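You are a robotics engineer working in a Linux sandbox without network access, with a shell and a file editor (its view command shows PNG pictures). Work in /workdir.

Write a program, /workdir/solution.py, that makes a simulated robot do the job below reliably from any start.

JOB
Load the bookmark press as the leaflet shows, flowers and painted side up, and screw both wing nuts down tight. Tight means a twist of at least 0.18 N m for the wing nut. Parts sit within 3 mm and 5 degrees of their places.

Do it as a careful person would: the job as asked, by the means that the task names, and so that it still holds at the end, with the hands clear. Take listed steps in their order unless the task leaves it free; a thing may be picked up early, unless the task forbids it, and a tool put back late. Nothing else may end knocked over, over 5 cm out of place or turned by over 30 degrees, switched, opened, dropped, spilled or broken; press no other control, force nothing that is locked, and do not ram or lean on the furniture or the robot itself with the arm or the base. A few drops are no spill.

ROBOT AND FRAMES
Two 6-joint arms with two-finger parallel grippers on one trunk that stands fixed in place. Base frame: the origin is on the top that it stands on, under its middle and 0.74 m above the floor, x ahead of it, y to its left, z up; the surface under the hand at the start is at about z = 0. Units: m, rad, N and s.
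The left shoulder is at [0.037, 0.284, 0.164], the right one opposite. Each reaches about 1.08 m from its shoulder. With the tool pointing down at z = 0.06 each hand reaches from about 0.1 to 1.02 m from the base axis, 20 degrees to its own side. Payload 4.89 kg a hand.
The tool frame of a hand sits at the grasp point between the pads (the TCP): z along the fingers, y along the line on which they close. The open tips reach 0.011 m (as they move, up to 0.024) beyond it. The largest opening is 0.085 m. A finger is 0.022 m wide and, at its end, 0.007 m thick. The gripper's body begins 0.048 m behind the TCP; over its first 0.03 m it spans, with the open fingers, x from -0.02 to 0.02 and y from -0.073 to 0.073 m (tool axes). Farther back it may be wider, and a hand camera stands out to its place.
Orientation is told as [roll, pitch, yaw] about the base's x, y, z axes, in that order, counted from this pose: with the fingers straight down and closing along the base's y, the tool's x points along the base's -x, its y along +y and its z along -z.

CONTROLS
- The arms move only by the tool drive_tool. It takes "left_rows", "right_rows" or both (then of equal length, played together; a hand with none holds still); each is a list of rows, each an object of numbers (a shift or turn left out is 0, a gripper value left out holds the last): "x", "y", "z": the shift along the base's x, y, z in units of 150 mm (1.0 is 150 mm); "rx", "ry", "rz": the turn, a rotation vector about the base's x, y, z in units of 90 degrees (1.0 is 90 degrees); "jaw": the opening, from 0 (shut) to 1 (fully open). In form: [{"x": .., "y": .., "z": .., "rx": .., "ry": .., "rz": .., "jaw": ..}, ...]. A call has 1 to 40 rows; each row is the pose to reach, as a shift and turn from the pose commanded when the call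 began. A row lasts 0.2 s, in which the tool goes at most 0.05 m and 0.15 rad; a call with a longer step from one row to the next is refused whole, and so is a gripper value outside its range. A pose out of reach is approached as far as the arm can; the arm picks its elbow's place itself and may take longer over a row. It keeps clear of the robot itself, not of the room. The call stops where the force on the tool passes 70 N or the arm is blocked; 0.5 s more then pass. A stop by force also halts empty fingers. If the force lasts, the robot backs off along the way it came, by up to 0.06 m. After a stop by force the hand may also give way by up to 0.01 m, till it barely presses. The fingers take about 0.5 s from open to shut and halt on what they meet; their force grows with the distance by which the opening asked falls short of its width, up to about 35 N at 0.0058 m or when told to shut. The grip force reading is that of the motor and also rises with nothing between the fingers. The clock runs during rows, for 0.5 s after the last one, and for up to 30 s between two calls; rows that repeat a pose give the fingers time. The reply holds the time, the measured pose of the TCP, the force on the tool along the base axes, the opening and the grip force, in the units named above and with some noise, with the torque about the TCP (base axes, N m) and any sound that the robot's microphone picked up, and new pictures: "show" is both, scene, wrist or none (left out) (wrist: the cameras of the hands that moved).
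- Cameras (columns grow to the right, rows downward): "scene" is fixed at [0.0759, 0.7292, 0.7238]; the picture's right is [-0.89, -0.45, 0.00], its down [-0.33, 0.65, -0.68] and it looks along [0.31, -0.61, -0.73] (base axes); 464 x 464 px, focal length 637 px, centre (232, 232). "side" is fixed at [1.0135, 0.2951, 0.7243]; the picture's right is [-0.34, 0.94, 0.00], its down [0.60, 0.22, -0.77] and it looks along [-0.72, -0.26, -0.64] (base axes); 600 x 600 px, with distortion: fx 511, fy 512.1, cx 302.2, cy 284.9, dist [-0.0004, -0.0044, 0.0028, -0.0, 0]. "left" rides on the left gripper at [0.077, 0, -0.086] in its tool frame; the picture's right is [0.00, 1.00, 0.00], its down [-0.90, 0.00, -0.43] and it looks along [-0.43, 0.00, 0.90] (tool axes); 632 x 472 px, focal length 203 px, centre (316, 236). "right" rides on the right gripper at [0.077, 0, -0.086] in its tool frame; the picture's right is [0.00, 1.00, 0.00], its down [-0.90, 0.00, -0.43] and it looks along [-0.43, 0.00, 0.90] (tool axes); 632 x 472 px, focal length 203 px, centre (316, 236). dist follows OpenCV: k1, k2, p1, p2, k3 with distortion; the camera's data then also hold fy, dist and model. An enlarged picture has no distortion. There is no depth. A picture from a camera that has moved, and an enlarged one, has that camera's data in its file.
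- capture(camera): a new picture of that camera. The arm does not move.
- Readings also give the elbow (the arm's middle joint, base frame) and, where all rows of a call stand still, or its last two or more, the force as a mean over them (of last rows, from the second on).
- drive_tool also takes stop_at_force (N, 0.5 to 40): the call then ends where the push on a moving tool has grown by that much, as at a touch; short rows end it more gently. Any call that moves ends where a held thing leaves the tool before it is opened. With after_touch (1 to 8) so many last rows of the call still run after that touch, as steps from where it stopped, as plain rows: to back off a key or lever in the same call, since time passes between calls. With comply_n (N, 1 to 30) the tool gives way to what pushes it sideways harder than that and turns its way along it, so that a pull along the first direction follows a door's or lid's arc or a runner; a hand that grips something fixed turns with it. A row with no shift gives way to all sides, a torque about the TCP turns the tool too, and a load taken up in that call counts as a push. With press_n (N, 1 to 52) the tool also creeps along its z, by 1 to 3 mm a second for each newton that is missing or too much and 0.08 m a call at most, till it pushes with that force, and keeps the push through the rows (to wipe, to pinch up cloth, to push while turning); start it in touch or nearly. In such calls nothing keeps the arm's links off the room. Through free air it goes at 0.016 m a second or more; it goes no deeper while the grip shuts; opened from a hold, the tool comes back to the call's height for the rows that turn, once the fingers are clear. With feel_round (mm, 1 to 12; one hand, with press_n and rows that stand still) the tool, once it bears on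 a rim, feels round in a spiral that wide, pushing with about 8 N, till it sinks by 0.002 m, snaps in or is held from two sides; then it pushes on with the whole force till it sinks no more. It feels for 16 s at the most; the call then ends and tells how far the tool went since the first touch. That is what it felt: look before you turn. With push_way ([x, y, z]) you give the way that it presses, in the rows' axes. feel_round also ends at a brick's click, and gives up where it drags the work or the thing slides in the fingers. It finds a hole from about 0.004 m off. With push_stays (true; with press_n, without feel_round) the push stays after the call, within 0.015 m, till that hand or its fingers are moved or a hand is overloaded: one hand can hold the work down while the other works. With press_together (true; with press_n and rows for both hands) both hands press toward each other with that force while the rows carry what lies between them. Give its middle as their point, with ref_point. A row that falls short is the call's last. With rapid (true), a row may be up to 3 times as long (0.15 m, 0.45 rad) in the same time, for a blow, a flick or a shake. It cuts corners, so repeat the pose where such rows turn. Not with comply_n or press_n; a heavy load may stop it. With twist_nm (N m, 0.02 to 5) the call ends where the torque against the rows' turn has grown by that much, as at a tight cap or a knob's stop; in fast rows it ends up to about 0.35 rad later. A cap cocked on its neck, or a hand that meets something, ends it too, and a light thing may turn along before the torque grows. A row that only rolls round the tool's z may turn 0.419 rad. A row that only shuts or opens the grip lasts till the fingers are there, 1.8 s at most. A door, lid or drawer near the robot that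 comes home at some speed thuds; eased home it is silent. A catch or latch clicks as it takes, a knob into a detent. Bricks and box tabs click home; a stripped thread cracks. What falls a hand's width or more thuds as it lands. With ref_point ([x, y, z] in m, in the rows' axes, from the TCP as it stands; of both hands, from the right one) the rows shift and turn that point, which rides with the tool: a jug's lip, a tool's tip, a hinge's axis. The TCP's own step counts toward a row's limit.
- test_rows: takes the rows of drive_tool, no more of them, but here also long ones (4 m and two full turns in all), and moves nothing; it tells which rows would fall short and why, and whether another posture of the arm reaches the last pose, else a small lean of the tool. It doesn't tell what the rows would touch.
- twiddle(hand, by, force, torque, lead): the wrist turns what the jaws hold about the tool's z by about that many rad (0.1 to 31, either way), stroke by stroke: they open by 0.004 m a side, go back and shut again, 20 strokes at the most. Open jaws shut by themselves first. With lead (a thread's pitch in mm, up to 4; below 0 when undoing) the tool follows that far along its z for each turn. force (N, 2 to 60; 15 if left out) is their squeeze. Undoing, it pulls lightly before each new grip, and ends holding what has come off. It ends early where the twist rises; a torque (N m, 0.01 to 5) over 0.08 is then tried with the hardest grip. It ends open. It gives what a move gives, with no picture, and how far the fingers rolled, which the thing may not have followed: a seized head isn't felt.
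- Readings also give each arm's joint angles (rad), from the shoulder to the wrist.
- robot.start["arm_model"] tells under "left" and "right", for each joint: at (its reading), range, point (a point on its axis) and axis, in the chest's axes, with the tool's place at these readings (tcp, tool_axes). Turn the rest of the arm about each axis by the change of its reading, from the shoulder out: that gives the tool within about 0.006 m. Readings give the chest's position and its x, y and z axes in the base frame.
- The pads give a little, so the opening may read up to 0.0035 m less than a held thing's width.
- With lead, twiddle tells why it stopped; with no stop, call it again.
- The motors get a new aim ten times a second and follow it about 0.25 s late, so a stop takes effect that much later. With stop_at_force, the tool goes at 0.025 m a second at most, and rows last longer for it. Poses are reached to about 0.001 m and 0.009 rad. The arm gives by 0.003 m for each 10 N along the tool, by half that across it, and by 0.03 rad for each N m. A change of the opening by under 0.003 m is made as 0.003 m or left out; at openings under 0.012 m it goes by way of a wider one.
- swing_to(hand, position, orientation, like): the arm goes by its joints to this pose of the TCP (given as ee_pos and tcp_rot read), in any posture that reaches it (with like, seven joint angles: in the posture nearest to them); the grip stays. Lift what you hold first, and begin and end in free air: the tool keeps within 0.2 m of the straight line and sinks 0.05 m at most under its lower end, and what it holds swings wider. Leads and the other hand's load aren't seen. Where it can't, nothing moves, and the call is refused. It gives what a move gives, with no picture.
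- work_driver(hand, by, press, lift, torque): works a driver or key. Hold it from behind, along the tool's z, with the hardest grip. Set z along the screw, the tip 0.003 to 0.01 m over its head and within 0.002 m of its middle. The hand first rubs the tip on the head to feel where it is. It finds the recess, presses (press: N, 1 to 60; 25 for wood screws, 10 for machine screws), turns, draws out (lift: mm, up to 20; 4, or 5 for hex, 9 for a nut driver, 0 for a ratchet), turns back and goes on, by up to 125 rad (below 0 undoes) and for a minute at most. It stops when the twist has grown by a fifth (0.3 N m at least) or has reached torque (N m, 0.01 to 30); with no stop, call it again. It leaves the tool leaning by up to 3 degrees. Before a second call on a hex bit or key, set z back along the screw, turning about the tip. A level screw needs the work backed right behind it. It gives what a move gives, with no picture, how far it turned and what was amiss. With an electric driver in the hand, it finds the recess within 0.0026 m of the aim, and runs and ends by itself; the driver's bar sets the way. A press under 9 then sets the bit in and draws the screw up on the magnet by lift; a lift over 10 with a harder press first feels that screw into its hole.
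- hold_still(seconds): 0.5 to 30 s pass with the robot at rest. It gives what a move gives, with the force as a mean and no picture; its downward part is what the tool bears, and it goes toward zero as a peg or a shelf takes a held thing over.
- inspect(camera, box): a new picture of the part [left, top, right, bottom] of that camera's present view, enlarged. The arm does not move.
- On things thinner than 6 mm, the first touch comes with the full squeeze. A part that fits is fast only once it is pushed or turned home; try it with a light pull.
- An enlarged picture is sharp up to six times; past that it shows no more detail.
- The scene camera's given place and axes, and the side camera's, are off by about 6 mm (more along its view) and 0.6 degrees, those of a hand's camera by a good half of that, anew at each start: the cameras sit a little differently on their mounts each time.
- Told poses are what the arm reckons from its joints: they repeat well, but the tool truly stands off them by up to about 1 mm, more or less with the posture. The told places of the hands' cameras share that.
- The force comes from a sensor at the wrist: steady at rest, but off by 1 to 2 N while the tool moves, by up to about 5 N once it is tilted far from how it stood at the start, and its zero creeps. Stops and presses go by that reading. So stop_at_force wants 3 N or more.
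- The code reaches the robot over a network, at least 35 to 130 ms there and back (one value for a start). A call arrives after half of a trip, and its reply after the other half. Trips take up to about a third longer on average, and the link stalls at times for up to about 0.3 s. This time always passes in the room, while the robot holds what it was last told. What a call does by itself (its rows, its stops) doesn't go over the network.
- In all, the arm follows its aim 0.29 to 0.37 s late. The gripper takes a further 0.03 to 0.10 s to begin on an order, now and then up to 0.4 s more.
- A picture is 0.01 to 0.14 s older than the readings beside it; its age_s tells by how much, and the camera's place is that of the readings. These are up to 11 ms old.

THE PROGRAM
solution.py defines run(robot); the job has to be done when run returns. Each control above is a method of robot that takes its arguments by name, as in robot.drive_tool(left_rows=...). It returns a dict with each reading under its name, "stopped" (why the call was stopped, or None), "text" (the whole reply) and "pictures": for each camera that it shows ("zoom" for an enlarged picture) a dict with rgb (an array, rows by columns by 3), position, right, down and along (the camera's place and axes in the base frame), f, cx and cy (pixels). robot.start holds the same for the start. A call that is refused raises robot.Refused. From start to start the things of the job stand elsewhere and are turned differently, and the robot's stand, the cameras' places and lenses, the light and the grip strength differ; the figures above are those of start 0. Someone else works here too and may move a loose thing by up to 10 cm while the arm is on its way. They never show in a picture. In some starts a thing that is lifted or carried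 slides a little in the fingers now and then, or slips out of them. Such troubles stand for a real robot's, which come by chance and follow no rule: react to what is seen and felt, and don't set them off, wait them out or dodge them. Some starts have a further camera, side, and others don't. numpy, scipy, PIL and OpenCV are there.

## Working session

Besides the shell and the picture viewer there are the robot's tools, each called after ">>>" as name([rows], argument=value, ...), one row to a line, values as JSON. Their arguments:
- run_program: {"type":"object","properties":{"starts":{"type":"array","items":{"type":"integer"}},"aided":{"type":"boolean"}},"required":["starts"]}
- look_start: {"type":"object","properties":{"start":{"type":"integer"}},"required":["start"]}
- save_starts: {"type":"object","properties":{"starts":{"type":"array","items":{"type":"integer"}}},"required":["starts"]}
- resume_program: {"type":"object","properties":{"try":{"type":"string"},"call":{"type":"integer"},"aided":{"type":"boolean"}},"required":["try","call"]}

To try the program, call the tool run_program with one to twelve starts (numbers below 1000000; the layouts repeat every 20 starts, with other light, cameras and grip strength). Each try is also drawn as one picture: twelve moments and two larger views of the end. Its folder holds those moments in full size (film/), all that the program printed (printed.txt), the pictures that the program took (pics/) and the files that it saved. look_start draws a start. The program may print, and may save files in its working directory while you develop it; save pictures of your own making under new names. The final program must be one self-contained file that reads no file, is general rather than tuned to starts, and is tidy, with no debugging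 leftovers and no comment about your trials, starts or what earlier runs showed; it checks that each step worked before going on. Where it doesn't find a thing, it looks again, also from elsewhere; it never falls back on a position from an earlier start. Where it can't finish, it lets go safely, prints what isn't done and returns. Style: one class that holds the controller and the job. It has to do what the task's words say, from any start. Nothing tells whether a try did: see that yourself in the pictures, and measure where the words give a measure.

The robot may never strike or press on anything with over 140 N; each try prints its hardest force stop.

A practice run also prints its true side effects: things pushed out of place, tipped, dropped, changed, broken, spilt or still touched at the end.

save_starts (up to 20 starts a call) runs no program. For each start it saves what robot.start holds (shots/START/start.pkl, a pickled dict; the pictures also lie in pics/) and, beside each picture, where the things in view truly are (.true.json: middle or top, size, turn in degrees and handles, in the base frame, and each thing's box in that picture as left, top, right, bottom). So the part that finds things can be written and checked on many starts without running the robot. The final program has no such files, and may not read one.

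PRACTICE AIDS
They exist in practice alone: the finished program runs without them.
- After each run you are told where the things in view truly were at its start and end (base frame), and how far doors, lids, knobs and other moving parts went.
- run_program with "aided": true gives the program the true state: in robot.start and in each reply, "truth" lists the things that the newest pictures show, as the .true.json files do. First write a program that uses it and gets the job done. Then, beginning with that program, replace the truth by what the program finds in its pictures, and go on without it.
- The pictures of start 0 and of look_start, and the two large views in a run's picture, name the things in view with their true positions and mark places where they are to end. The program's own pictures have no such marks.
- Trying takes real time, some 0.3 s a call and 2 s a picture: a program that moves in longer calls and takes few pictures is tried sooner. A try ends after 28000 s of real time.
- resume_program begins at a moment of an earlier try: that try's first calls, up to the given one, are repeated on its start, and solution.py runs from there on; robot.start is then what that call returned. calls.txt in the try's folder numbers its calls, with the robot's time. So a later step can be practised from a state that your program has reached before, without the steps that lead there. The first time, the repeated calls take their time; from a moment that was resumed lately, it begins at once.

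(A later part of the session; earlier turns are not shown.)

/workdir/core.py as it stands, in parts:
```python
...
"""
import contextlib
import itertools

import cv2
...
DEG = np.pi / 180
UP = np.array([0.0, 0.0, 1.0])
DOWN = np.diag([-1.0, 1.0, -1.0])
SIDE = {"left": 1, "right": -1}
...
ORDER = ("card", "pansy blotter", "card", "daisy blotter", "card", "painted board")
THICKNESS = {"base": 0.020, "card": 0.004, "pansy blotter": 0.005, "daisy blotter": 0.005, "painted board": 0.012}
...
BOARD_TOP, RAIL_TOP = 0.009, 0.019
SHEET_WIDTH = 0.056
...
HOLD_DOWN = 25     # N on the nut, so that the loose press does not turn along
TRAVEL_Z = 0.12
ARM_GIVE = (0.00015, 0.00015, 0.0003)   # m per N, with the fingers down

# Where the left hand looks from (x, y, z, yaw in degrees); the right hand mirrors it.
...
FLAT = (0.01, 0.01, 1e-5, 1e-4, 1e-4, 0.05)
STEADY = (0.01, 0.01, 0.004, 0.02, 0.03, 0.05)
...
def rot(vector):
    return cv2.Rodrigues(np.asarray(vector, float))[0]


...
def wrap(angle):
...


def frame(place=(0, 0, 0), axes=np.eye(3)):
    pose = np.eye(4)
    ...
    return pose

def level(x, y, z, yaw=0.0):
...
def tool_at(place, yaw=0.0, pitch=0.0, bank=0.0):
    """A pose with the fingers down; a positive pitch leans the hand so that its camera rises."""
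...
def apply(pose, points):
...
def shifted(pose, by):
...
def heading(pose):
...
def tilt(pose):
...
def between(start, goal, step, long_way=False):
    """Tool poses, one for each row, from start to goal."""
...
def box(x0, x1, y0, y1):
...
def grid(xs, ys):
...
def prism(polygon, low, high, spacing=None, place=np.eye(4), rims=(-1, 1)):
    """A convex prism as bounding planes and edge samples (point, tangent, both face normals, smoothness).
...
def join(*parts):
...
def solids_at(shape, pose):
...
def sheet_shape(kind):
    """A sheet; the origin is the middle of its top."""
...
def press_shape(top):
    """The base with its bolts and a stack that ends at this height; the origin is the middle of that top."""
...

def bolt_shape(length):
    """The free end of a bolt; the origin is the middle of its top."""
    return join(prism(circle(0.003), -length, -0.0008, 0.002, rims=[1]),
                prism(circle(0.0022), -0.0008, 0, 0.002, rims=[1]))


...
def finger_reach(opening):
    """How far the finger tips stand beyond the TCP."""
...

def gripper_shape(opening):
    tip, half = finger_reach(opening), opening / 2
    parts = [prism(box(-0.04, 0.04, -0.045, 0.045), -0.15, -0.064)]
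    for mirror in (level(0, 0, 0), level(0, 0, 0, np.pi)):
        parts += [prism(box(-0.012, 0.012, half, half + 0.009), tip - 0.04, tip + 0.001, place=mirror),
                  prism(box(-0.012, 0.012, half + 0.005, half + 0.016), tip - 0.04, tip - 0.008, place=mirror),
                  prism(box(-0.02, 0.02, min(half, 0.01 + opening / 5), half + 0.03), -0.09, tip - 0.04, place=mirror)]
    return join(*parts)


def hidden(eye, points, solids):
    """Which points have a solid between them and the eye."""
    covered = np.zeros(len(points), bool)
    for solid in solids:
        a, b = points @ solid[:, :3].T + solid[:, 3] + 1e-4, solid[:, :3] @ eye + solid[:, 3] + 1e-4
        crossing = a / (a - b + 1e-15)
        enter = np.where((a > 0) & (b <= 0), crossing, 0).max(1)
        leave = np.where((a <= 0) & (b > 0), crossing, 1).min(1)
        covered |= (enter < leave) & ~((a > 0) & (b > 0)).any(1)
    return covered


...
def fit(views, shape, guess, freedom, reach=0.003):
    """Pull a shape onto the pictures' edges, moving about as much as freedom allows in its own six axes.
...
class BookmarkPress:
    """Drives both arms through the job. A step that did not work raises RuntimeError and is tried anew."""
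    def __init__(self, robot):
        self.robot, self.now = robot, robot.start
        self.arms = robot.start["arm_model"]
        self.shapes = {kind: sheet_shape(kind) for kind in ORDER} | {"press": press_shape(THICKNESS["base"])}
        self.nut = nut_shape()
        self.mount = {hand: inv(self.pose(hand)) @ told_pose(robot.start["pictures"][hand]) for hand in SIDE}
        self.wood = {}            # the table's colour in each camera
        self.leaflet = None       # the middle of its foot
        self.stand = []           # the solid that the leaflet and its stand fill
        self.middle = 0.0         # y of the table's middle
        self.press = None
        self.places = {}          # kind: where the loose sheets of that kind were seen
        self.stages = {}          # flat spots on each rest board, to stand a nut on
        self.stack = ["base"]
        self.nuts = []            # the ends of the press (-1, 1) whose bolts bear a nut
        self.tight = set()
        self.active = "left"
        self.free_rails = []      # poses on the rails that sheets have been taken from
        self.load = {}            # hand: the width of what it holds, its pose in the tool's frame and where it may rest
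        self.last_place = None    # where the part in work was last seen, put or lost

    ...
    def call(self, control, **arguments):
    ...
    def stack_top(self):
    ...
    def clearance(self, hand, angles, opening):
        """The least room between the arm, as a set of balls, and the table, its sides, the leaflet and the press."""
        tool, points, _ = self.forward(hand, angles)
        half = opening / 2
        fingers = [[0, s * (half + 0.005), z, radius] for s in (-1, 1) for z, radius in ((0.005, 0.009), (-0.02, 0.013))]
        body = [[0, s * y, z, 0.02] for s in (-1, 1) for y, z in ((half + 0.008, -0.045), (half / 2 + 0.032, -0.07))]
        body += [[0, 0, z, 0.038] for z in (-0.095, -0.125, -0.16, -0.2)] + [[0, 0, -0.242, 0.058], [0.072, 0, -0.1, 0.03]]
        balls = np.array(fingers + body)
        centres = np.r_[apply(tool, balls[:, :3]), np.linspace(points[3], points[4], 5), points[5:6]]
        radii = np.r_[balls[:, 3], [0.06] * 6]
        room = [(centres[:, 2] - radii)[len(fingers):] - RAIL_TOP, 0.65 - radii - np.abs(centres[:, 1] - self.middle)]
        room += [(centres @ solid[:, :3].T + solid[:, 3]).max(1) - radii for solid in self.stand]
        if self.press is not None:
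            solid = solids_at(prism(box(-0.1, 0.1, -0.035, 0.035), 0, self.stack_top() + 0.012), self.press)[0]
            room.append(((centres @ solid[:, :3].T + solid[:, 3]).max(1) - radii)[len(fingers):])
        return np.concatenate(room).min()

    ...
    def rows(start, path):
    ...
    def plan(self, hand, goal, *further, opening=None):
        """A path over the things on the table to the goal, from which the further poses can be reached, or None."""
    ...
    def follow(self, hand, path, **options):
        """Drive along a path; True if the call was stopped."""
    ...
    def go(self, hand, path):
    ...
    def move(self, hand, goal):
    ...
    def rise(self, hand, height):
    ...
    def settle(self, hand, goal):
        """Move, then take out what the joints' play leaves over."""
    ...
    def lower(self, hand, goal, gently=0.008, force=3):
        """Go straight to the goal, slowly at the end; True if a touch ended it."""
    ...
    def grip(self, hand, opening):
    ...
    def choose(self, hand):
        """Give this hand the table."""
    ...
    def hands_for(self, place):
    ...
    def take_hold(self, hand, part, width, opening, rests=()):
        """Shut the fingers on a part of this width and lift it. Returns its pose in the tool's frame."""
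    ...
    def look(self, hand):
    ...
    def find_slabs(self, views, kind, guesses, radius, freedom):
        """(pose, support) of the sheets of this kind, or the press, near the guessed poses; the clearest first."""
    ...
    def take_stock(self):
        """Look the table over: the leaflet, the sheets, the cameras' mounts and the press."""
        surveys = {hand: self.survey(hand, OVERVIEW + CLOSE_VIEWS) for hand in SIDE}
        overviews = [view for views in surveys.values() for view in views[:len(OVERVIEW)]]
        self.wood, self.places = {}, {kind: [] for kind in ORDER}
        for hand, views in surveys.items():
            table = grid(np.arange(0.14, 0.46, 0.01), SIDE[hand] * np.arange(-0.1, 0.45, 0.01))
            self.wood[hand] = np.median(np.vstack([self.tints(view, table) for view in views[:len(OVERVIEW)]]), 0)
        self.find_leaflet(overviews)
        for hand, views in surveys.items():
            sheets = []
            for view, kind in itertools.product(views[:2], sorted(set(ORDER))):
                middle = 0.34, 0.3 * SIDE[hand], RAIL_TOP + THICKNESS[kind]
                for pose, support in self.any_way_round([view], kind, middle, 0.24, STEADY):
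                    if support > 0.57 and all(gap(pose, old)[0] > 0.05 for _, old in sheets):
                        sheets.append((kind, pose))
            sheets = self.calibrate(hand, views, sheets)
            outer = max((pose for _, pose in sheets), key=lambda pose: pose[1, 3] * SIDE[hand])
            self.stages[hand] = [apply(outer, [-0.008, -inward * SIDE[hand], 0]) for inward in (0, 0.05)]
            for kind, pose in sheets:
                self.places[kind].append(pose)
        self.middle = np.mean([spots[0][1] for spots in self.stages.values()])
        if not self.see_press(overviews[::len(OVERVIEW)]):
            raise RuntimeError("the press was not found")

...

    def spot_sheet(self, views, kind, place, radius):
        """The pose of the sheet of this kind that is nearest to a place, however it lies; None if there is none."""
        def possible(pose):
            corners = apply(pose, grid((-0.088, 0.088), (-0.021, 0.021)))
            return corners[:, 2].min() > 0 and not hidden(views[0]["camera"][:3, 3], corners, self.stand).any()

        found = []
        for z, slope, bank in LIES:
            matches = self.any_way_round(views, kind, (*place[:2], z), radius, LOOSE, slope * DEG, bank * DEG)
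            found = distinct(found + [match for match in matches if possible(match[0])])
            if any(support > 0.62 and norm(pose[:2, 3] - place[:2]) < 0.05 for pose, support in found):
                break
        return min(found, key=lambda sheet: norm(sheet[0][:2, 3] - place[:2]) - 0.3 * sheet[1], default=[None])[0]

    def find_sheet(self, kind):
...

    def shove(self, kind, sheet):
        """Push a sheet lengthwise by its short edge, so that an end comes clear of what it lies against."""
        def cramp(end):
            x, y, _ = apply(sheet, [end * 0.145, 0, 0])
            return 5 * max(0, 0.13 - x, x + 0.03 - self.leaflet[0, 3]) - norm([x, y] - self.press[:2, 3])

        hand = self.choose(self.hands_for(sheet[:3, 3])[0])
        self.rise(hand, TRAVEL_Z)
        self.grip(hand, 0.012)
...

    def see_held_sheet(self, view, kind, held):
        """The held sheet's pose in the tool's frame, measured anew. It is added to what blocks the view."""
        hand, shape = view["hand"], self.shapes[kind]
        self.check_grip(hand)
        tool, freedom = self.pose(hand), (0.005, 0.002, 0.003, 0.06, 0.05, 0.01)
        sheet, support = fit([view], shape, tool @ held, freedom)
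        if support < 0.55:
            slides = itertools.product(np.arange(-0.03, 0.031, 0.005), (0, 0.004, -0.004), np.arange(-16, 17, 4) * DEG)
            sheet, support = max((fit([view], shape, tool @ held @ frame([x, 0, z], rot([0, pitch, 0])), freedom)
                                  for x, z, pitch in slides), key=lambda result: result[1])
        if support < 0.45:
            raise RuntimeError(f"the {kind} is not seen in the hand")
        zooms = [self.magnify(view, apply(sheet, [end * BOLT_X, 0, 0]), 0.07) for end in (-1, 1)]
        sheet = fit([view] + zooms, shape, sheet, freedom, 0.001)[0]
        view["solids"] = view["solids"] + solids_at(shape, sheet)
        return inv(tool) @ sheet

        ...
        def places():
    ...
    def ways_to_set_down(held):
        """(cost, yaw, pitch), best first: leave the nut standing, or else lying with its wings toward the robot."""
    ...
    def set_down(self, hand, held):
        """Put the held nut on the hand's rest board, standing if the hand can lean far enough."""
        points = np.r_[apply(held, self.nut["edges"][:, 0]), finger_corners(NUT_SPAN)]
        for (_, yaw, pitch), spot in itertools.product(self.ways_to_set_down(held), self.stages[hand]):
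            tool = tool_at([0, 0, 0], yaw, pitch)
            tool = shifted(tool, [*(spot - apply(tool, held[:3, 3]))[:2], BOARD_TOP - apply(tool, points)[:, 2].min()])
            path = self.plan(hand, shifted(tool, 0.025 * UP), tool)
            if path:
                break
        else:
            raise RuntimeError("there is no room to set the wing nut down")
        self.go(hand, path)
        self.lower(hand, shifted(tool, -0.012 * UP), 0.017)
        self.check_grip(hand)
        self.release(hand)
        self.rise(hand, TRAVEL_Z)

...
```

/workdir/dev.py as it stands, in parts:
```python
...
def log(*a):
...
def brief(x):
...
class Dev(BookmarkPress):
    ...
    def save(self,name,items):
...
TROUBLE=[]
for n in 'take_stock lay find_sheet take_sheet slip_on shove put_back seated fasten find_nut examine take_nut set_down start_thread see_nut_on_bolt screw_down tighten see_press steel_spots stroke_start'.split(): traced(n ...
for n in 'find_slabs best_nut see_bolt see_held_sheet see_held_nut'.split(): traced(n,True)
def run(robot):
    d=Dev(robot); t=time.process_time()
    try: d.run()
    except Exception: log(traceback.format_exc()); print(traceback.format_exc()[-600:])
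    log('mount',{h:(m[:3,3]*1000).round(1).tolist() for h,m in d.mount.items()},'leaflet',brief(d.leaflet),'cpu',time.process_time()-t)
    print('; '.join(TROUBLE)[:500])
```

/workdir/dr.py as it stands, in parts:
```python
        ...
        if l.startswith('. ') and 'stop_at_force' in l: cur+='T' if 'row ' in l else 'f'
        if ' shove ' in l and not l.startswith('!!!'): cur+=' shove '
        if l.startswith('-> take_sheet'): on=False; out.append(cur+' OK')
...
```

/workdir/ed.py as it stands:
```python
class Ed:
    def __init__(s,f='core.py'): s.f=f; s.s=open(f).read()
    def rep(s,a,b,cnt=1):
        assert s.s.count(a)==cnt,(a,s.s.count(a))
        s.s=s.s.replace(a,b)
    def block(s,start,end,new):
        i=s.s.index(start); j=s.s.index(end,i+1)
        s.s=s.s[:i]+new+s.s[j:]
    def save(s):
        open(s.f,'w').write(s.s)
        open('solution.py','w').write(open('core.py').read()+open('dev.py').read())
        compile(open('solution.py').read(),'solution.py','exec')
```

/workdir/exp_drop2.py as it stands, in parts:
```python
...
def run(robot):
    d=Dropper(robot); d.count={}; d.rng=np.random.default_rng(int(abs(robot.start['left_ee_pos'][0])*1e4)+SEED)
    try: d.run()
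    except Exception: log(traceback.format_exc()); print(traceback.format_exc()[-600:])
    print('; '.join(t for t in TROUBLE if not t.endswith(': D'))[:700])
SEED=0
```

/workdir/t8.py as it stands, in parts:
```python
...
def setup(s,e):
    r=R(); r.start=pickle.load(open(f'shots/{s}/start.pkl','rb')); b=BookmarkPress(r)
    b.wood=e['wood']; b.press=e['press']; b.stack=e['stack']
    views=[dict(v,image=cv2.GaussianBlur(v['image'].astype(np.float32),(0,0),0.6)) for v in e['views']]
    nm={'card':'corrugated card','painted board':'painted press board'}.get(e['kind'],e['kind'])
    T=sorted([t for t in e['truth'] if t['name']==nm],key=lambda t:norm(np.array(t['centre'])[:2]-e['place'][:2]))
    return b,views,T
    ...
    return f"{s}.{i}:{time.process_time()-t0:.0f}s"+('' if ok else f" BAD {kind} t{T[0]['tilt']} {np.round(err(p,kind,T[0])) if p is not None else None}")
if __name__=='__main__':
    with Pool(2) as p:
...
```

View /workdir/v/a.png

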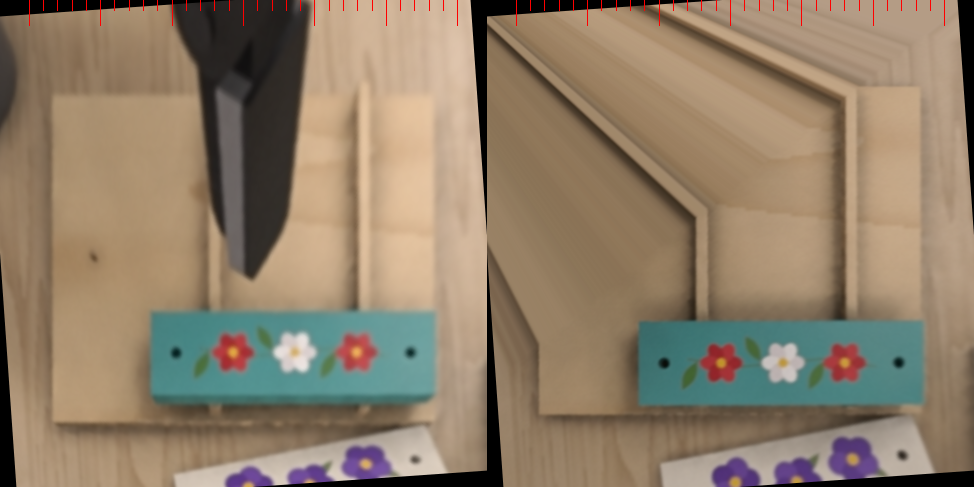

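```bash
cd /workdir; python3 - <<'E'
from ed import Ed
e=Ed()
e.block('''    def shove(self, kind, sheet):''','''    def see_held_sheet(''','''    def clutter(self):
        """The solids that are known to be in the way: the table, and what lies on it but for the sheet in work."""
        things = [(self.shapes["press"], shifted(self.press, UP * self.stack_top()))]
        things += [(self.shapes["rest board"], pose) for pose in self.boards.values()]
        things += [(self.shapes[kind], pose) for kind, poses in self.places.items() for pose in poses]
        return [np.array([[0, 0, 1, 0]]), *self.stand] + [solid for thing in things for solid in solids_at(*thing)]

    def pinches(self, kind, sheet):
        """Yield the pinches on a sheet's long edges that the hand has room for, those in its middle first.

        Each is the tool's pose in the sheet's frame, with the open tips level with its top, and the width to grip.
        """
        solids, bank = self.clutter(), np.arcsin(sheet[2, 1])
        slants = (0, bank) if 0.1 < abs(bank) < 0.55 else (0,)
        for along, slant, turn in itertools.product((0.008, 0.028, 0.055, 0.08), slants, (0, np.pi)):
            width = SHEET_WIDTH * np.cos(slant) + THICKNESS[kind] * abs(np.sin(slant))
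            tool = frame([along * np.cos(turn), 0, -THICKNESS[kind] / 2], rot([-slant, 0, 0]) @ rot(UP * turn) @ DOWN)
            edges = apply(inv(tool), grid([0], (-SHEET_WIDTH / 2, SHEET_WIDTH / 2)))
            tool = tool @ frame([0, 0, edges[:, 2].max() - finger_reach(width + SLACK)])
            if all(room(apply(sheet @ tool, gripper_points(width + SLACK) + depth * UP), solids) > -0.0005
                   for depth in (0.0012, -0.015, -0.03, -0.045)):
                yield tool, width

    def strokes(self, kind, sheet):
        """(tool's pose, shift) of the free strokes that would move a sheet, those that bring it to a pinch first.

        A sheet that lies flat is drawn along by its face; one that leans is pushed by an edge.
        """
        solids, leans, strokes = self.clutter()[1:], abs(sheet[2, 1]) > 0.1, []
        face = apply(sheet, grid(np.linspace(-0.092, 0.092, 13), np.linspace(-0.025, 0.025, 5)))
        for angle in np.arange(0, 360, 90 if leans else 30) * DEG:
            way, tips, yaw = rot(UP * (heading(sheet) + angle))[:, 0], sheet[:3, 3], heading(sheet) + np.pi / 2
            if leans:
                edge = [-0.095 * np.cos(angle), -0.028 * np.sin(angle) - 0.008 * np.sign(sheet[2, 1]) * np.cos(angle) ** 2, 0]
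                tips, yaw = apply(sheet, edge) - 0.015 * way - 0.002 * UP, heading(sheet) + angle
            tool, before = tool_at(tips + UP * finger_reach(0.012), yaw), None
            for far in np.arange(0, 0.1, 0.01):
                if room(np.r_[face + UP * 0.002, apply(tool, gripper_points(0.012))] + far * way, solids) < -0.001:
                    break
                along = next((abs(pinch[0, 3]) for pinch, _ in self.pinches(kind, shifted(sheet, far * way))), None)
                if far > 0.015:
                    cost = 1 - far if None in (along, before) else far + max(along, before)
                    strokes.append((cost + max(0, 0.22 - (sheet[:3, 3] + far * way)[0]), tool, (far + 0.004) * way))
                before = along
        return [stroke[1:] for stroke in sorted(strokes, key=lambda stroke: stroke[0])]

    def draw_clear(self, kind, sheet):
        """Move a sheet that the fingers cannot get at."""
        strokes = self.strokes(kind, sheet)[:12]
        for hand, (tool, shift), turn in itertools.product(self.hands_for(sheet[:3, 3]), strokes, (0, np.pi)):
            tool = tool @ level(0, 0, 0, turn)
            path = self.plan(self.choose(hand), shifted(tool, 0.03 * UP), tool, shifted(tool, shift), opening=0.012)
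            if path:
                break
        else:
            raise RuntimeError(f"the {kind} is out of reach")
        self.grip(hand, 0.012)
        self.go(hand, path)
        touched = self.lower(hand, shifted(tool, -0.004 * UP))
        if abs(sheet[2, 1]) > 0.1:
            self.move(hand, shifted(self.pose(hand), 0.001 * touched * UP))
            self.follow(hand, between(self.pose(hand), shifted(self.pose(hand), shift), 0.003), stop_at_force=4)
        elif touched:
            stroke = [self.pose(hand)] * 4 + between(self.pose(hand), shifted(self.pose(hand), shift), 0.003)
            self.call("drive_tool", **{hand + "_rows": self.rows(stroke[0], stroke)}, press_n=4)
        self.last_place = sheet[:3, 3] + shift / 2
        self.rise(hand, TRAVEL_Z)

    def take_sheet(self, kind, sheet):
        """Pinch a sheet and lift it. Returns the hand and the sheet's pose in the tool's frame.

        The open finger tips feel whether there is room beside the sheet; if there is none, it is drawn clear.
        """
        def pinch(depth):
            return sheet @ tool @ frame(depth * UP)

        def look_again():
            for pose, _ in self.find_slabs([self.look(hand)], kind, [sheet], 0.008, STEADY)[:1]:
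                return pose if tilt(pose) > 0.03 else level(*pose[:3, 3], heading(pose))
            raise RuntimeError(f"the {kind} is no longer where it was")

        blocked = []
        for hand, (tool, width) in itertools.product(self.hands_for(sheet[:3, 3]), self.pinches(kind, sheet)):
            if any(abs(tool[0, 3] - along) < 0.025 for along in blocked):
                continue
            path = self.plan(self.choose(hand), pinch(-0.045), pinch(0.005), opening=width + SLACK)
            if path is None:
                continue
            self.grip(hand, width + SLACK)
            self.go(hand, path)
            sheet = look_again()
            self.settle(hand, pinch(-0.035))
            self.lower(hand, pinch(THICKNESS[kind] + 0.0026))
            if (inv(pinch(0)) @ self.pose(hand))[2, 3] > 0.002 + 0.002 * (abs(pinch(0)[2, 1]) > 0.2):
                self.move(hand, self.pose(hand) @ frame(UP * (finger_reach(width + SLACK) - finger_reach(width))))
                return hand, self.take_hold(hand, sheet, width, width - 0.007, self.free_rails)
            self.move(hand, pinch(-0.045))
            blocked.append(tool[0, 3])
        self.draw_clear(kind, sheet)
        raise RuntimeError(f"the fingers found no room beside the {kind}")

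''')
e.rep("TRAVEL_Z = 0.12\n","TRAVEL_Z = 0.12\nSLACK = 0.008      # how much wider than a sheet the fingers open for it\n")
e.block('''def gripper_shape(opening):''','''def hidden(''','''def gripper_shape(opening, spacing=None):
    tip, half = finger_reach(opening), opening / 2
    parts = [prism(box(-0.04, 0.04, -0.045, 0.045), -0.15, -0.064, spacing)]
    for mirror in (level(0, 0, 0), level(0, 0, 0, np.pi)):
        parts += [prism(box(-0.012, 0.012, half, half + 0.009), tip - 0.04, tip + 0.001, spacing, mirror),
                  prism(box(-0.012, 0.012, half + 0.005, half + 0.016), tip - 0.04, tip - 0.008, spacing, mirror),
                  prism(box(-0.02, 0.02, min(half, 0.01 + opening / 5), half + 0.03), -0.09, tip - 0.04, spacing, mirror)]
    return join(*parts)


@functools.cache
def gripper_points(opening):
    return gripper_shape(opening, 0.006)["edges"][:, 0]


def room(points, solids):
    """About the least distance from points to solids; below zero if they cut in."""
    return min((points @ solid[:, :3].T + solid[:, 3]).max(1).min() for solid in solids)


''')
e.rep("import contextlib\n","import contextlib\nimport functools\n")
e.rep('''def bolt_shape(length):''','''def rest_board_shape():
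    """A board with two rails for three sheets; the origin is on the table, under the middle sheet."""
    rails = [prism(box(x - 0.004, x + 0.004, -0.12, 0.12), BOARD_TOP, RAIL_TOP, 0.01) for x in (-0.0525, 0.0525)]
    return join(prism(box(-0.173, 0.107, -0.12, 0.12), 0, BOARD_TOP, 0.01), *rails)


def bolt_shape(length):''')
e.rep('''        self.shapes = {kind: sheet_shape(kind) for kind in ORDER} | {"press": press_shape(THICKNESS["base"])}
''','''        self.shapes = {kind: sheet_shape(kind) for kind in ORDER}
        self.shapes.update({"press": press_shape(THICKNESS["base"]), "rest board": rest_board_shape()})
''')
e.rep("        self.stages = {}          # flat spots on each rest board, to stand a nut on\n","        self.boards = {}          # hand: the pose of the rest board on its side\n")
e.block('''            outer = max((pose for _, pose in sheets)''','''            for kind, pose in sheets:''','''            guesses = [pose @ level(0, y, -pose[2, 3]) for _, pose in sheets for y in (-0.084, 0, 0.084)]
            self.boards[hand] = max((fit(views, self.shapes["rest board"], guess, FLAT) for guess in guesses),
                                    key=lambda result: result[1])[0]
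''')
e.rep("np.mean([spots[0][1] for spots in self.stages.values()])","np.mean([board[1, 3] for board in self.boards.values()])")
e.rep('''        for (_, yaw, pitch), spot in itertools.product(self.ways_to_set_down(held), self.stages[hand]):
''','''        spots = apply(self.boards[hand], grid([-0.008], SIDE[hand] * np.array([0.084, 0.034])))
        for (_, yaw, pitch), spot in itertools.product(self.ways_to_set_down(held), spots):
''')
e.rep('''        room = [(centres[:, 2] - radii)[len(fingers):] - RAIL_TOP, 0.65 - radii - np.abs(centres[:, 1] - self.middle)]
        room += [''','''        gaps = [(centres[:, 2] - radii)[len(fingers):] - RAIL_TOP, 0.65 - radii - np.abs(centres[:, 1] - self.middle)]
        gaps += [''')
e.rep("            room.append(((centres","            gaps.append(((centres")
e.rep("np.concatenate(room).min()","np.concatenate(gaps).min()")
e.save()
d=Ed('dev.py')
d.rep("slip_on shove put_back","slip_on draw_clear put_back")
d.rep("'leaflet',brief(d.leaflet)","'boards',[brief(b@level(-0.033,0,0)) for b in d.boards.values()],'leaflet',brief(d.leaflet)")
d.rep("print('; '.join(TROUBLE)[:500])","print('; '.join(t[:60] for t in TROUBLE)[:400])")
d.save()
E
sed -i "s/' shove '/' draw_clear '/; s/' shove '/' DRAW '/" dr.py
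sed -i "s/    print('; '.join(t for t in TROUBLE if not t.endswith(': D'))\[:700\])/    log('boards',[brief(b@level(-0.033,0,0)) for b in d.boards.values()]); print(len(TROUBLE))/" exp_drop2.py
cat core.py dev.py exp_drop2.py > solution.py; tail -4 solution.py
```

```text
    try: d.run()
    except Exception: log(traceback.format_exc()); print(traceback.format_exc()[-600:])
    log('boards',[brief(b@level(-0.033,0,0)) for b in d.boards.values()]); print(len(TROUBLE))
SEED=0
```

>>> run_program(starts=[1,8,12], aided=true)

```text
start 1: the program ran to its end; ended at 516 s after 311 calls; force stops 0; side effects: none; picture: runs/028_start1/film.png
truly, at the start (base frame, m): bookmark press base middle [0.302, 0.061, 0.031], turned -112.0 degrees; corrugated card middle [0.313, 0.275, 0.021], turned 0.0 degrees; pansy blotter middle [0.334, -0.338, 0.022], turned 4.0 degrees; corrugated card middle [0.329, -0.254, 0.021], turned 4.0 degrees; daisy blotter middle [0.314, 0.443, 0.022], turned 0.0 degrees; corrugated card middle [0.314, 0.359, 0.021], turned 0.0 degrees; painted press board middle [0.324, -0.17, 0.025], turned 4.0 degrees; wing nut middle [0.102, 0.225, 0.007], turned -131.0 degrees; wing nut middle [0.37, -0.081, 0.007], turned 98.0 degrees; bookmark press leaflet middle [0.563, 0.036, 0.133], turned -88.0 degrees; pencil sharpener crank middle [0.887, -0.21, 0.119], turned to -0.0 degrees (shut 0.0, open 360.0); brush washer plug middle [0.774, 0.2, 0.06], turned 90.0 degrees; card rest board middle [0.281, 0.359, 0.01], turned -90.0 degrees; paint tube middle [0.89, -0.07, 0.064], turned 80.0 degrees; brush washer cord middle [0.813, 0.195, 0.009]; bud vase middle [0.8, 0.0, 0.067], turned 0.0 degrees
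truly, at the end (base frame, m): bookmark press base middle [0.302, 0.061, 0.031], turned -112.0 degrees; corrugated card middle [0.313, 0.275, 0.021], turned 0.0 degrees; pansy blotter middle [0.334, -0.338, 0.022], turned 4.0 degrees; corrugated card middle [0.408, 0.042, 0.002], turned 69.0 degrees; daisy blotter middle [0.314, 0.443, 0.022], turned 0.0 degrees; corrugated card middle [0.314, 0.359, 0.021], turned 0.0 degrees; painted press board middle [0.324, -0.17, 0.025], turned 4.0 degrees; wing nut middle [0.102, 0.225, 0.007], turned -131.0 degrees; wing nut middle [0.362, -0.113, 0.007], turned 119.0 degrees
truly, parts that move: pencil sharpener crank turns from 0 (shut) to 360 (open) degrees: -0 at the start, -0 to -0 on the way, -0 at the end
Stopped: the fingers found no room beside the card.
Not done: lay the card, lay the pansy blotter, lay the card, lay the daisy blotter, lay the card, lay the painted board, screw a wing nut tight, screw a wing nut tight.
12

start 8: the program ran to its end; ended at 566 s after 446 calls; force stops 0; side effects: none; picture: runs/028_start8/film.png
truly, at the start (base frame, m): bookmark press base middle [0.261, -0.128, 0.031], turned -155.0 degrees; corrugated card middle [0.332, 0.104, 0.021], turned 6.0 degrees; pansy blotter middle [0.317, -0.481, 0.022], turned -6.0 degrees; corrugated card middle [0.325, -0.397, 0.021], turned -6.0 degrees; daisy blotter middle [0.316, 0.271, 0.022], turned 6.0 degrees; corrugated card middle [0.324, 0.187, 0.021], turned 6.0 degrees; painted press board middle [0.333, -0.313, 0.025], turned -6.0 degrees; wing nut middle [0.361, 0.004, 0.007], turned -10.0 degrees; wing nut middle [0.196, -0.42, 0.016], turned -82.0 degrees; bookmark press leaflet middle [0.568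, -0.1, 0.133], turned -91.0 degrees; brush washer plug middle [0.774, 0.05, 0.06], turned 90.0 degrees; card rest board middle [0.291, 0.184, 0.01], turned -84.0 degrees; bud vase middle [0.8, -0.15, 0.067], turned 0.0 degrees; brush washer cord middle [0.813, 0.045, 0.009]; lid rest board middle [0.505, 0.0, -0.164], turned -90.0 degrees
truly, at the end (base frame, m): bookmark press base middle [0.261, -0.127, 0.031], turned -156.0 degrees; corrugated card middle [0.332, 0.104, 0.021], turned 6.0 degrees; pansy blotter middle [0.136, -0.237, 0.003], turned 10.0 degrees; corrugated card middle [0.26, -0.127, 0.022], turned 24.0 degrees; daisy blotter middle [0.316, 0.271, 0.022], turned 6.0 degrees; corrugated card middle [0.324, 0.187, 0.021], turned 6.0 degrees; painted press board middle [0.333, -0.313, 0.025], turned -6.0 degrees; wing nut middle [0.361, 0.004, 0.007], turned -10.0 degrees; wing nut middle [0.196, -0.423, 0.016], turned -82.0 degrees
truly, parts that move: pencil sharpener shavings tray slides from 0 (shut) to 55 (open) mm: 0 at the start, 0 to 0 on the way, 0 at the end
Stopped: the pansy blotter is out of reach.
Not done: lay the pansy blotter, lay the card, lay the daisy blotter, lay the card, lay the painted board, screw a wing nut tight, screw a wing nut tight.
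14

start 12: the program ran to its end; ended at 1258 s after 854 calls; force stops 0; side effects: none; picture: runs/028_start12/film.png
truly, at the start (base frame, m): bookmark press base middle [0.363, 0.03, 0.031], turned -86.0 degrees; corrugated card middle [0.347, 0.245, 0.021], turned 12.0 degrees; pansy blotter middle [0.388, -0.319, 0.022], turned 0.0 degrees; corrugated card middle [0.388, -0.235, 0.021], turned 0.0 degrees; daisy blotter middle [0.312, 0.409, 0.022], turned 12.0 degrees; corrugated card middle [0.329, 0.327, 0.021], turned 12.0 degrees; painted press board middle [0.388, -0.151, 0.025], turned 0.0 degrees; wing nut middle [0.256, 0.118, 0.007], turned 113.0 degrees; wing nut middle [0.194, -0.157, 0.007], turned 83.0 degrees; bookmark press leaflet middle [0.609, 0.078, 0.133], turned -89.0 degrees; pencil sharpener crank middle [0.937, -0.21, 0.119], turned to -0.0 degrees (shut 0.0, open 360.0); blotter rest board middle [0.355, -0.235, 0.01], turned -90.0 degrees; bud vase middle [0.85, 0.0, 0.067], turned 0.0 degrees; brush washer bowl middle [0.96, 0.202, 0.083], turned 90.0 degrees; brush washer scrub mat middle [0.96, 0.2, 0.057], turned to -0.0 degrees (shut 0.0, open 360.0); paint tube middle [0.94, -0.01, 0.064], turned 90.0 degrees
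truly, at the end (base frame, m): bookmark press base middle [0.363, 0.029, 0.031], turned -86.0 degrees; corrugated card middle [0.277, 0.146, 0.002], turned 11.0 degrees; pansy blotter middle [0.363, 0.029, 0.026], turned -86.0 degrees; corrugated card middle [0.363, 0.03, 0.022], turned -86.0 degrees; daisy blotter middle [0.363, 0.029, 0.035], turned -86.0 degrees; corrugated card middle [0.363, 0.029, 0.031], turned -86.0 degrees; painted press board middle [0.388, -0.151, 0.025], turned 0.0 degrees; wing nut middle [0.233, 0.105, 0.007], turned 139.0 degrees; wing nut middle [0.194, -0.157, 0.007], turned 83.0 degrees
truly, parts that move: pencil sharpener crank turns from 0 (shut) to 360 (open) degrees: -0 at the start, -0 to -0 on the way, -0 at the end; brush washer scrub mat turns from 0 (shut) to 360 (open) degrees: -0 at the start, -0 to -0 on the way, -0 at the end
Stopped: the fingers found no room beside the card.
Not done: lay the card, lay the painted board, screw a wing nut tight, screw a wing nut tight.
21
```

```bash
cd /workdir; cat > dw.py <<'E'
import sys,re
f,a,b=sys.argv[1],float(sys.argv[2]),float(sys.argv[3]); t=0
for l in open(f'runs/{f}/log.txt'):
    l=l.strip(); m=re.match(r'(?:\. |!!! )?(\d+\.\d) ',l)
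    if m: t=float(m.group(1))
    if not a<=t<=b: continue
    m=re.match(r'([\d.]+) (take_sheet|draw_clear|put_back) .*?(\[.*\])?$',l)
    if m: print(f"\n{t:.0f} {m.group(2)[:4]} {m.group(3)}",end=' ')
    m=re.match(r"\. [\d.]+ \{'(\w+)': (\d+)\}(.*?)\[(.*?)\] (\S+) F",l)
    if m: print(('P' if m.group(1)=='press_n' else 'T' if 'row' in m.group(3) else 'f')+m.group(2),[round(float(x)*1000) for x in m.group(4).split(',')],end=' ')
    if l.startswith('!!!'): print('X',l[-25:],end='')
E
python3 dw.py 028_start1 140 330; python3 dw.py 028_start8 285 470; python3 dw.py 028_start12 440 1100; grep -h ^boards runs/028*/log.txt
```

```text
146 take [347.7 34.2 16.0 h67.8 t25.5] 
146 draw [347.7 34.2 16.0 h67.8 t25.5] f3 [310, 49, 46] f4 [350, 32, 46] X d no room beside the card
180 take [358.4 30.1 3.9 h67.9 t1.3] 
180 draw [358.4 30.1 3.9 h67.9 t1.3] T3 [359, 30, 28] P4 [390, 18, 28] X d no room beside the card
215 take [384.4 19.4 4.4 h68.1 t4.1] 
215 draw [384.4 19.4 4.4 h68.1 t4.1] T3 [384, 19, 28] P4 [408, 78, 28] X d no room beside the card
250 take [403.8 66.0 4.6 h68.2 t4.1] 
250 draw [403.8 66.0 4.6 h68.2 t4.1] T3 [404, 66, 28] P4 [400, 89, 28] X d no room beside the card
282 take [401.7 87.4 4.1 h68.3 t2.2] T3 [405, 94, 19] X nd does not hold its part
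308 take [399.5 88.4 4.1 h68.1 t1.8] 
308 draw [399.5 88.4 4.1 h68.1 t1.8] T3 [400, 88, 28] P4 [403, 65, 28] X d no room beside the cardf3 [382, -133, 32] f4 [342, -152, 32] X  beside the pansy blotter
314 take [245.6 -198.4 14.6 h24.1 t18.1] 
314 draw [245.6 -198.4 14.6 h24.1 t18.1] f3 [262, -236, 24] T4 [256, -222, 24] X  beside the pansy blotter
344 take [241.0 -188.0 19.2 h24.7 t30.9] 
350 draw [241.0 -188.0 19.2 h24.7 t30.9] f3 [226, -152, 52] f4 [248, -201, 52] X  beside the pansy blotter
378 take [245.1 -197.2 16.4 h24.6 t23.9] 
378 draw [245.1 -197.2 16.4 h24.6 t23.9] T3 [228, -160, 48] f4 [246, -201, 49] X  beside the pansy blotter
409 take [253.0 -207.9 15.1 h17.8 t20.9] 
409 draw [253.0 -207.9 15.1 h17.8 t20.9] f3 [360, -182, 31] f4 [309, -198, 31] X  beside the pansy blotter
438 take [204.5 -221.8 15.3 h16.9 t21.5] 
442 draw [204.5 -221.8 15.3 h16.9 t21.5] f3 [312, -197, 30] f4 [280, -206, 31] X  beside the pansy blotter
469 take [175.6 -230.9 15.5 h15.7 t21.8] 
450 take [312.2 409.1 24.1 h11.7 t0.6] f3 [320, 410, 34] X !!! 472.4 lay D
482 take [355.5 174.0 5.1 h8.3 t0.2] 
482 draw [355.5 174.0 5.1 h8.3 t0.2] T3 [356, 174, 30] P4 [387, 162, 29] X  beside the daisy blotter
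511 take [381.1 163.6 4.9 h8.1 t0.3] T3 [409, 167, 18] X !!! 536.2 lay D
548 take [358.1 35.1 37.9 h-40.0 t0.2] T3 [363, 31, 51] f4 [364, 22, 76] f6 [364, 22, 55] 
596 take [347.1 244.5 22.5 h11.7 t1.1] f3 [354, 246, 34] X !!! 617.0 lay D
627 take [359.1 177.4 4.3 h10.5 t1.2] 
627 draw [359.1 177.4 4.3 h10.5 t1.2] T3 [359, 178, 28] P4 [334, 156, 28] X d no room beside the card
656 take [338.5 158.6 4.5 h10.6 t2.7] T3 [285, 148, 20] T3 [417, 172, 20] T3 [261, 143, 25] 
715 draw [338.9 158.2 4.2 h10.5 t2.2] T3 [338, 158, 28] P4 [306, 151, 28] X d no room beside the card
746 take [316.6 154.6 3.9 h10.7 t2.3] T3 [290, 149, 19] X nd does not hold its part
787 take [316.2 158.7 4.5 h10.6 t1.6] T3 [289, 153, 21] T3 [262, 149, 21] 
834 draw [316.4 158.8 3.3 h10.6 t0.0] T3 [317, 159, 28] P4 [284, 153, 28] X d no room beside the card
860 take [286.7 152.9 4.5 h10.7 t0.9] T3 [279, 151, 21] 
885 draw [287.0 153.1 4.1 h10.8 t0.0] T3 [287, 154, 28] P4 [264, 149, 28] X d no room beside the card
915 take [263.3 148.6 4.7 h10.6 t2.2] T3 [271, 150, 20] 
930 draw [263.4 148.7 3.8 h10.7 t1.9] T3 [263, 149, 28] P4 [287, 153, 28] X d no room beside the card
955 take [286.6 152.5 4.1 h10.7 t1.3] T3 [279, 151, 21] T3 [233, 142, 31] 
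989 draw [286.9 152.8 3.5 h10.5 t0.0] T3 [288, 152, 28] P4 [265, 148, 28] X d no room beside the card
1019 take [264.1 148.6 4.2 h10.8 t1.7] T3 [271, 150, 21] T3 [237, 144, 31] 
1060 draw [264.7 149.1 3.9 h10.6 t0.0] T3 [265, 149, 28] P4 [288, 153, 29] X d no room beside the card
1089 take [284.1 152.4 4.6 h10.7 t1.4] boards ['[279.9 359.4 -0.0 h-0.4 t0.0]', '[295.1 -255.6 -0.0 h3.7 t0.0]']
boards ['[297.0 320.2 -0.0 h11.8 t0.0]', '[355.0 -235.2 -0.0 h-0.2 t0.0]']
boards ['[291.1 183.9 -0.0 h5.6 t0.0]', '[291.9 -394.5 -0.0 h-5.5 t0.0]']
```

```bash
cd /workdir; cat > t9.py <<'E'
import pickle,numpy as np,sys,glob,time
from multiprocessing import Pool
from core import *
class R: pass
NM={'card':'corrugated card','painted board':'painted press board'}
def load(f):
    e=pickle.load(open(f,'rb')); s=int(f.split('start')[1].split('/')[0])%20
    r=R(); r.start=pickle.load(open(f'shots/{s}/start.pkl','rb')); b=BookmarkPress(r)
    b.wood=e['wood']; b.press=e['press']; b.stack=e['stack']; b.stand=e['stand']; b.shapes['press']=press_shape(b.stack_top())
    views=[dict(v,image=cv2.imdecode(v['image'],1).astype(np.float32)) for v in e['views']]
    T=sorted([t for t in e['truth'] if t['name']==NM.get(e['kind'],e['kind']) and 'size' in t],key=lambda t:norm(np.array(t['centre'])[:2]-e['place'][:2]))
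    return e,b,views,T
def err(pose,kind,t):
    c=apply(pose,[0,0,-THICKNESS[kind]/2])
    return norm((c-t['centre'])[:2])*1000,(c-t['centre'])[2]*1000,wrap(2*(heading(pose)-t['yaw']*DEG))/2/DEG,tilt(pose)/DEG-t['tilt']
def job(f):
    e,b,views,T=load(f); kind=e['kind']
    p=e['found'] if OLD else b.spot_sheet(views,kind,e['place'],0.16)
    if not T: return f[5:-4]+' notruth'
    a=err(p,kind,T[0]) if p is not None else None
    bad=a is None or a[0]>2 or abs(a[1])>1.3 or abs(a[2])>1.5 or abs(a[3])>(1.5 if T[0]['tilt']==0 else 3)
    return f"{f[5:-4].replace('_start','.').replace('/spot','.')} {kind[:3]} t{T[0]['tilt']} {np.round(a,1).tolist() if a else None}" if bad else ''
OLD='old' in sys.argv
if __name__=='__main__':
    fs=sorted(sum((glob.glob(f'runs/{a}*/spot*.pkl') for a in sys.argv[1:] if a!='old'),[]))
    with Pool(2) as p: L=list(p.imap(job,fs))
    print(len(fs),'cases; off:',' | '.join(l for l in L if l))
E
python3 t9.py 027 028 old
```

```text
74 cases; off: 027.1.02 car t0 [0.7, -0.1, 0.3, 2.3] | 027.10.00 pan t44 [0.7, -1.0, 0.4, -5.0] | 027.10.01 car t0 [53.8, 5.8, 89.9, 15.4] | 027.12.06 car t0 [0.1, 0.4, -0.1, 1.6] | 027.12.10 car t0 [0.2, -0.0, -0.5, 1.6] | 027.8.01 pan t0 [0.7, 0.8, -0.3, 2.1] | 028.1.03 car t0 [0.6, 0.4, 0.1, 4.1] | 028.1.04 car t0 [1.4, 0.6, 0.2, 4.1] | 028.1.05 car t0 [0.8, 0.1, 0.3, 2.2] | 028.1.06 car t0 [0.7, 0.1, 0.1, 1.8] | 028.1.07 car t0 [0.3, 0.5, 0.1, 3.6] | 028.1.08 car t0 [0.7, 0.5, 0.2, 3.8] | 028.1.09 car t0 [1.2, 0.6, 0.4, 3.5] | 028.1.10 car t0 [0.8, 0.1, 0.1, 4.0] | 028.12.03 car t0 [0.6, 0.5, -0.4, 2.7] | 028.12.04 car t0 [0.5, -0.1, -0.3, 2.3] | 028.12.05 car t0 [0.3, 0.5, -0.4, 1.6] | 028.12.07 car t0 [0.4, 0.7, -0.4, 2.2] | 028.12.09 car t0 [0.4, 0.2, -0.2, 1.7] | 028.12.11 car t0 [0.5, 0.3, -0.3, 1.6]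 | 028.8.02 pan t23 [0.8, -0.8, 0.1, -4.9]
```

```bash
cd /workdir; python3 - <<'E'
from ed import Ed
e=Ed()
e.rep('''    def spot_sheet(self, views, kind, place, radius):''','''    def levelled(self, views, kind, sheet):
        """The sheet's pose, made exactly level if it lies flat on the table, on a rest board or on the rails."""
        heights = apply(sheet, grid((-0.095, 0.095), (-0.028, 0.028)))[:, 2]
        for top in np.array([0, BOARD_TOP, RAIL_TOP]) + THICKNESS[kind]:
            if np.abs(heights - top).max() < 0.0035:
                return fit(views, self.shapes[kind], level(*sheet[:2, 3], top, heading(sheet)), FLAT, 0.002)[0]
        return sheet

    def spot_sheet(self, views, kind, place, radius):''')
e.rep('''        return min(found, key=lambda sheet: norm(sheet[0][:2, 3] - place[:2]) - 0.3 * sheet[1], default=[None])[0]
''','''        found.sort(key=lambda sheet: norm(sheet[0][:2, 3] - place[:2]) - 0.3 * sheet[1])
        return self.levelled(views, kind, found[0][0]) if found else None
''')
e.rep('''            for pose, _ in self.find_slabs([self.look(hand)], kind, [sheet], 0.008, STEADY)[:1]:
                return pose if tilt(pose) > 0.03 else level(*pose[:3, 3], heading(pose))
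''','''            views = [self.look(hand)]
            for pose, _ in self.find_slabs(views, kind, [sheet], 0.008, STEADY)[:1]:
                return self.levelled(views, kind, pose)
''')
e.block('''    def strokes(self, kind, sheet):''','''    def draw_clear(''','''    def strokes(self, kind, sheet):
        """(tool's pose, shift) of the free strokes that would move a sheet: to a pinch, or else into the open.

        A sheet that lies flat is drawn along by its face; one that leans is pushed by an end or its upper edge.
        """
        solids, lean, strokes = self.clutter()[1:], np.sign(sheet[2, 1]) * (abs(sheet[2, 1]) > 0.1), []
        face = apply(sheet, grid(np.linspace(-0.092, 0.092, 13), np.linspace(-0.025, 0.025, 5)))
        for angle in np.array((0, 180, -90 * lean) if lean else range(0, 360, 30)) * DEG:
            way, tips, yaw = rot(UP * (heading(sheet) + angle))[:, 0], sheet[:3, 3], heading(sheet) + np.pi / 2
            if lean:
                edge = [-0.095 * np.cos(angle), -0.028 * np.sin(angle) - 0.008 * lean * np.cos(angle) ** 2, 0]
                tips, yaw = apply(sheet, edge) - 0.015 * way - 0.002 * UP, heading(sheet) + angle
            tool, before = tool_at(tips + UP * finger_reach(0.012), yaw), None
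            for far in np.arange(0, 0.125, 0.01):
                goal, moved = shifted(sheet, far * way), np.r_[face + UP * 0.002, apply(tool, gripper_points(0.012))]
                if room(moved + far * way, solids) < -0.001 or goal[0, 3] < min(0.21, sheet[0, 3]):
                    break
                along = next((abs(pinch[0, 3]) for pinch, _ in self.pinches(kind, goal)), None)
                if None not in (along, before):
                    strokes.append((far + 1.5 * max(along, before), tool, (far + 0.004) * way))
                elif far > 0.015:
                    spaces = [min(room(point[None] * [1, 1, 0], solids), 0.03) for point in face[::2] + far * way]
                    strokes.append((1 - np.mean(spaces), tool, (far + 0.004) * way))
                before = along
        return [stroke[1:] for stroke in sorted(strokes, key=lambda stroke: stroke[0])]

''')
e.save()
E
cat core.py dev.py exp_drop2.py > solution.py
```

```text
(no output)
```

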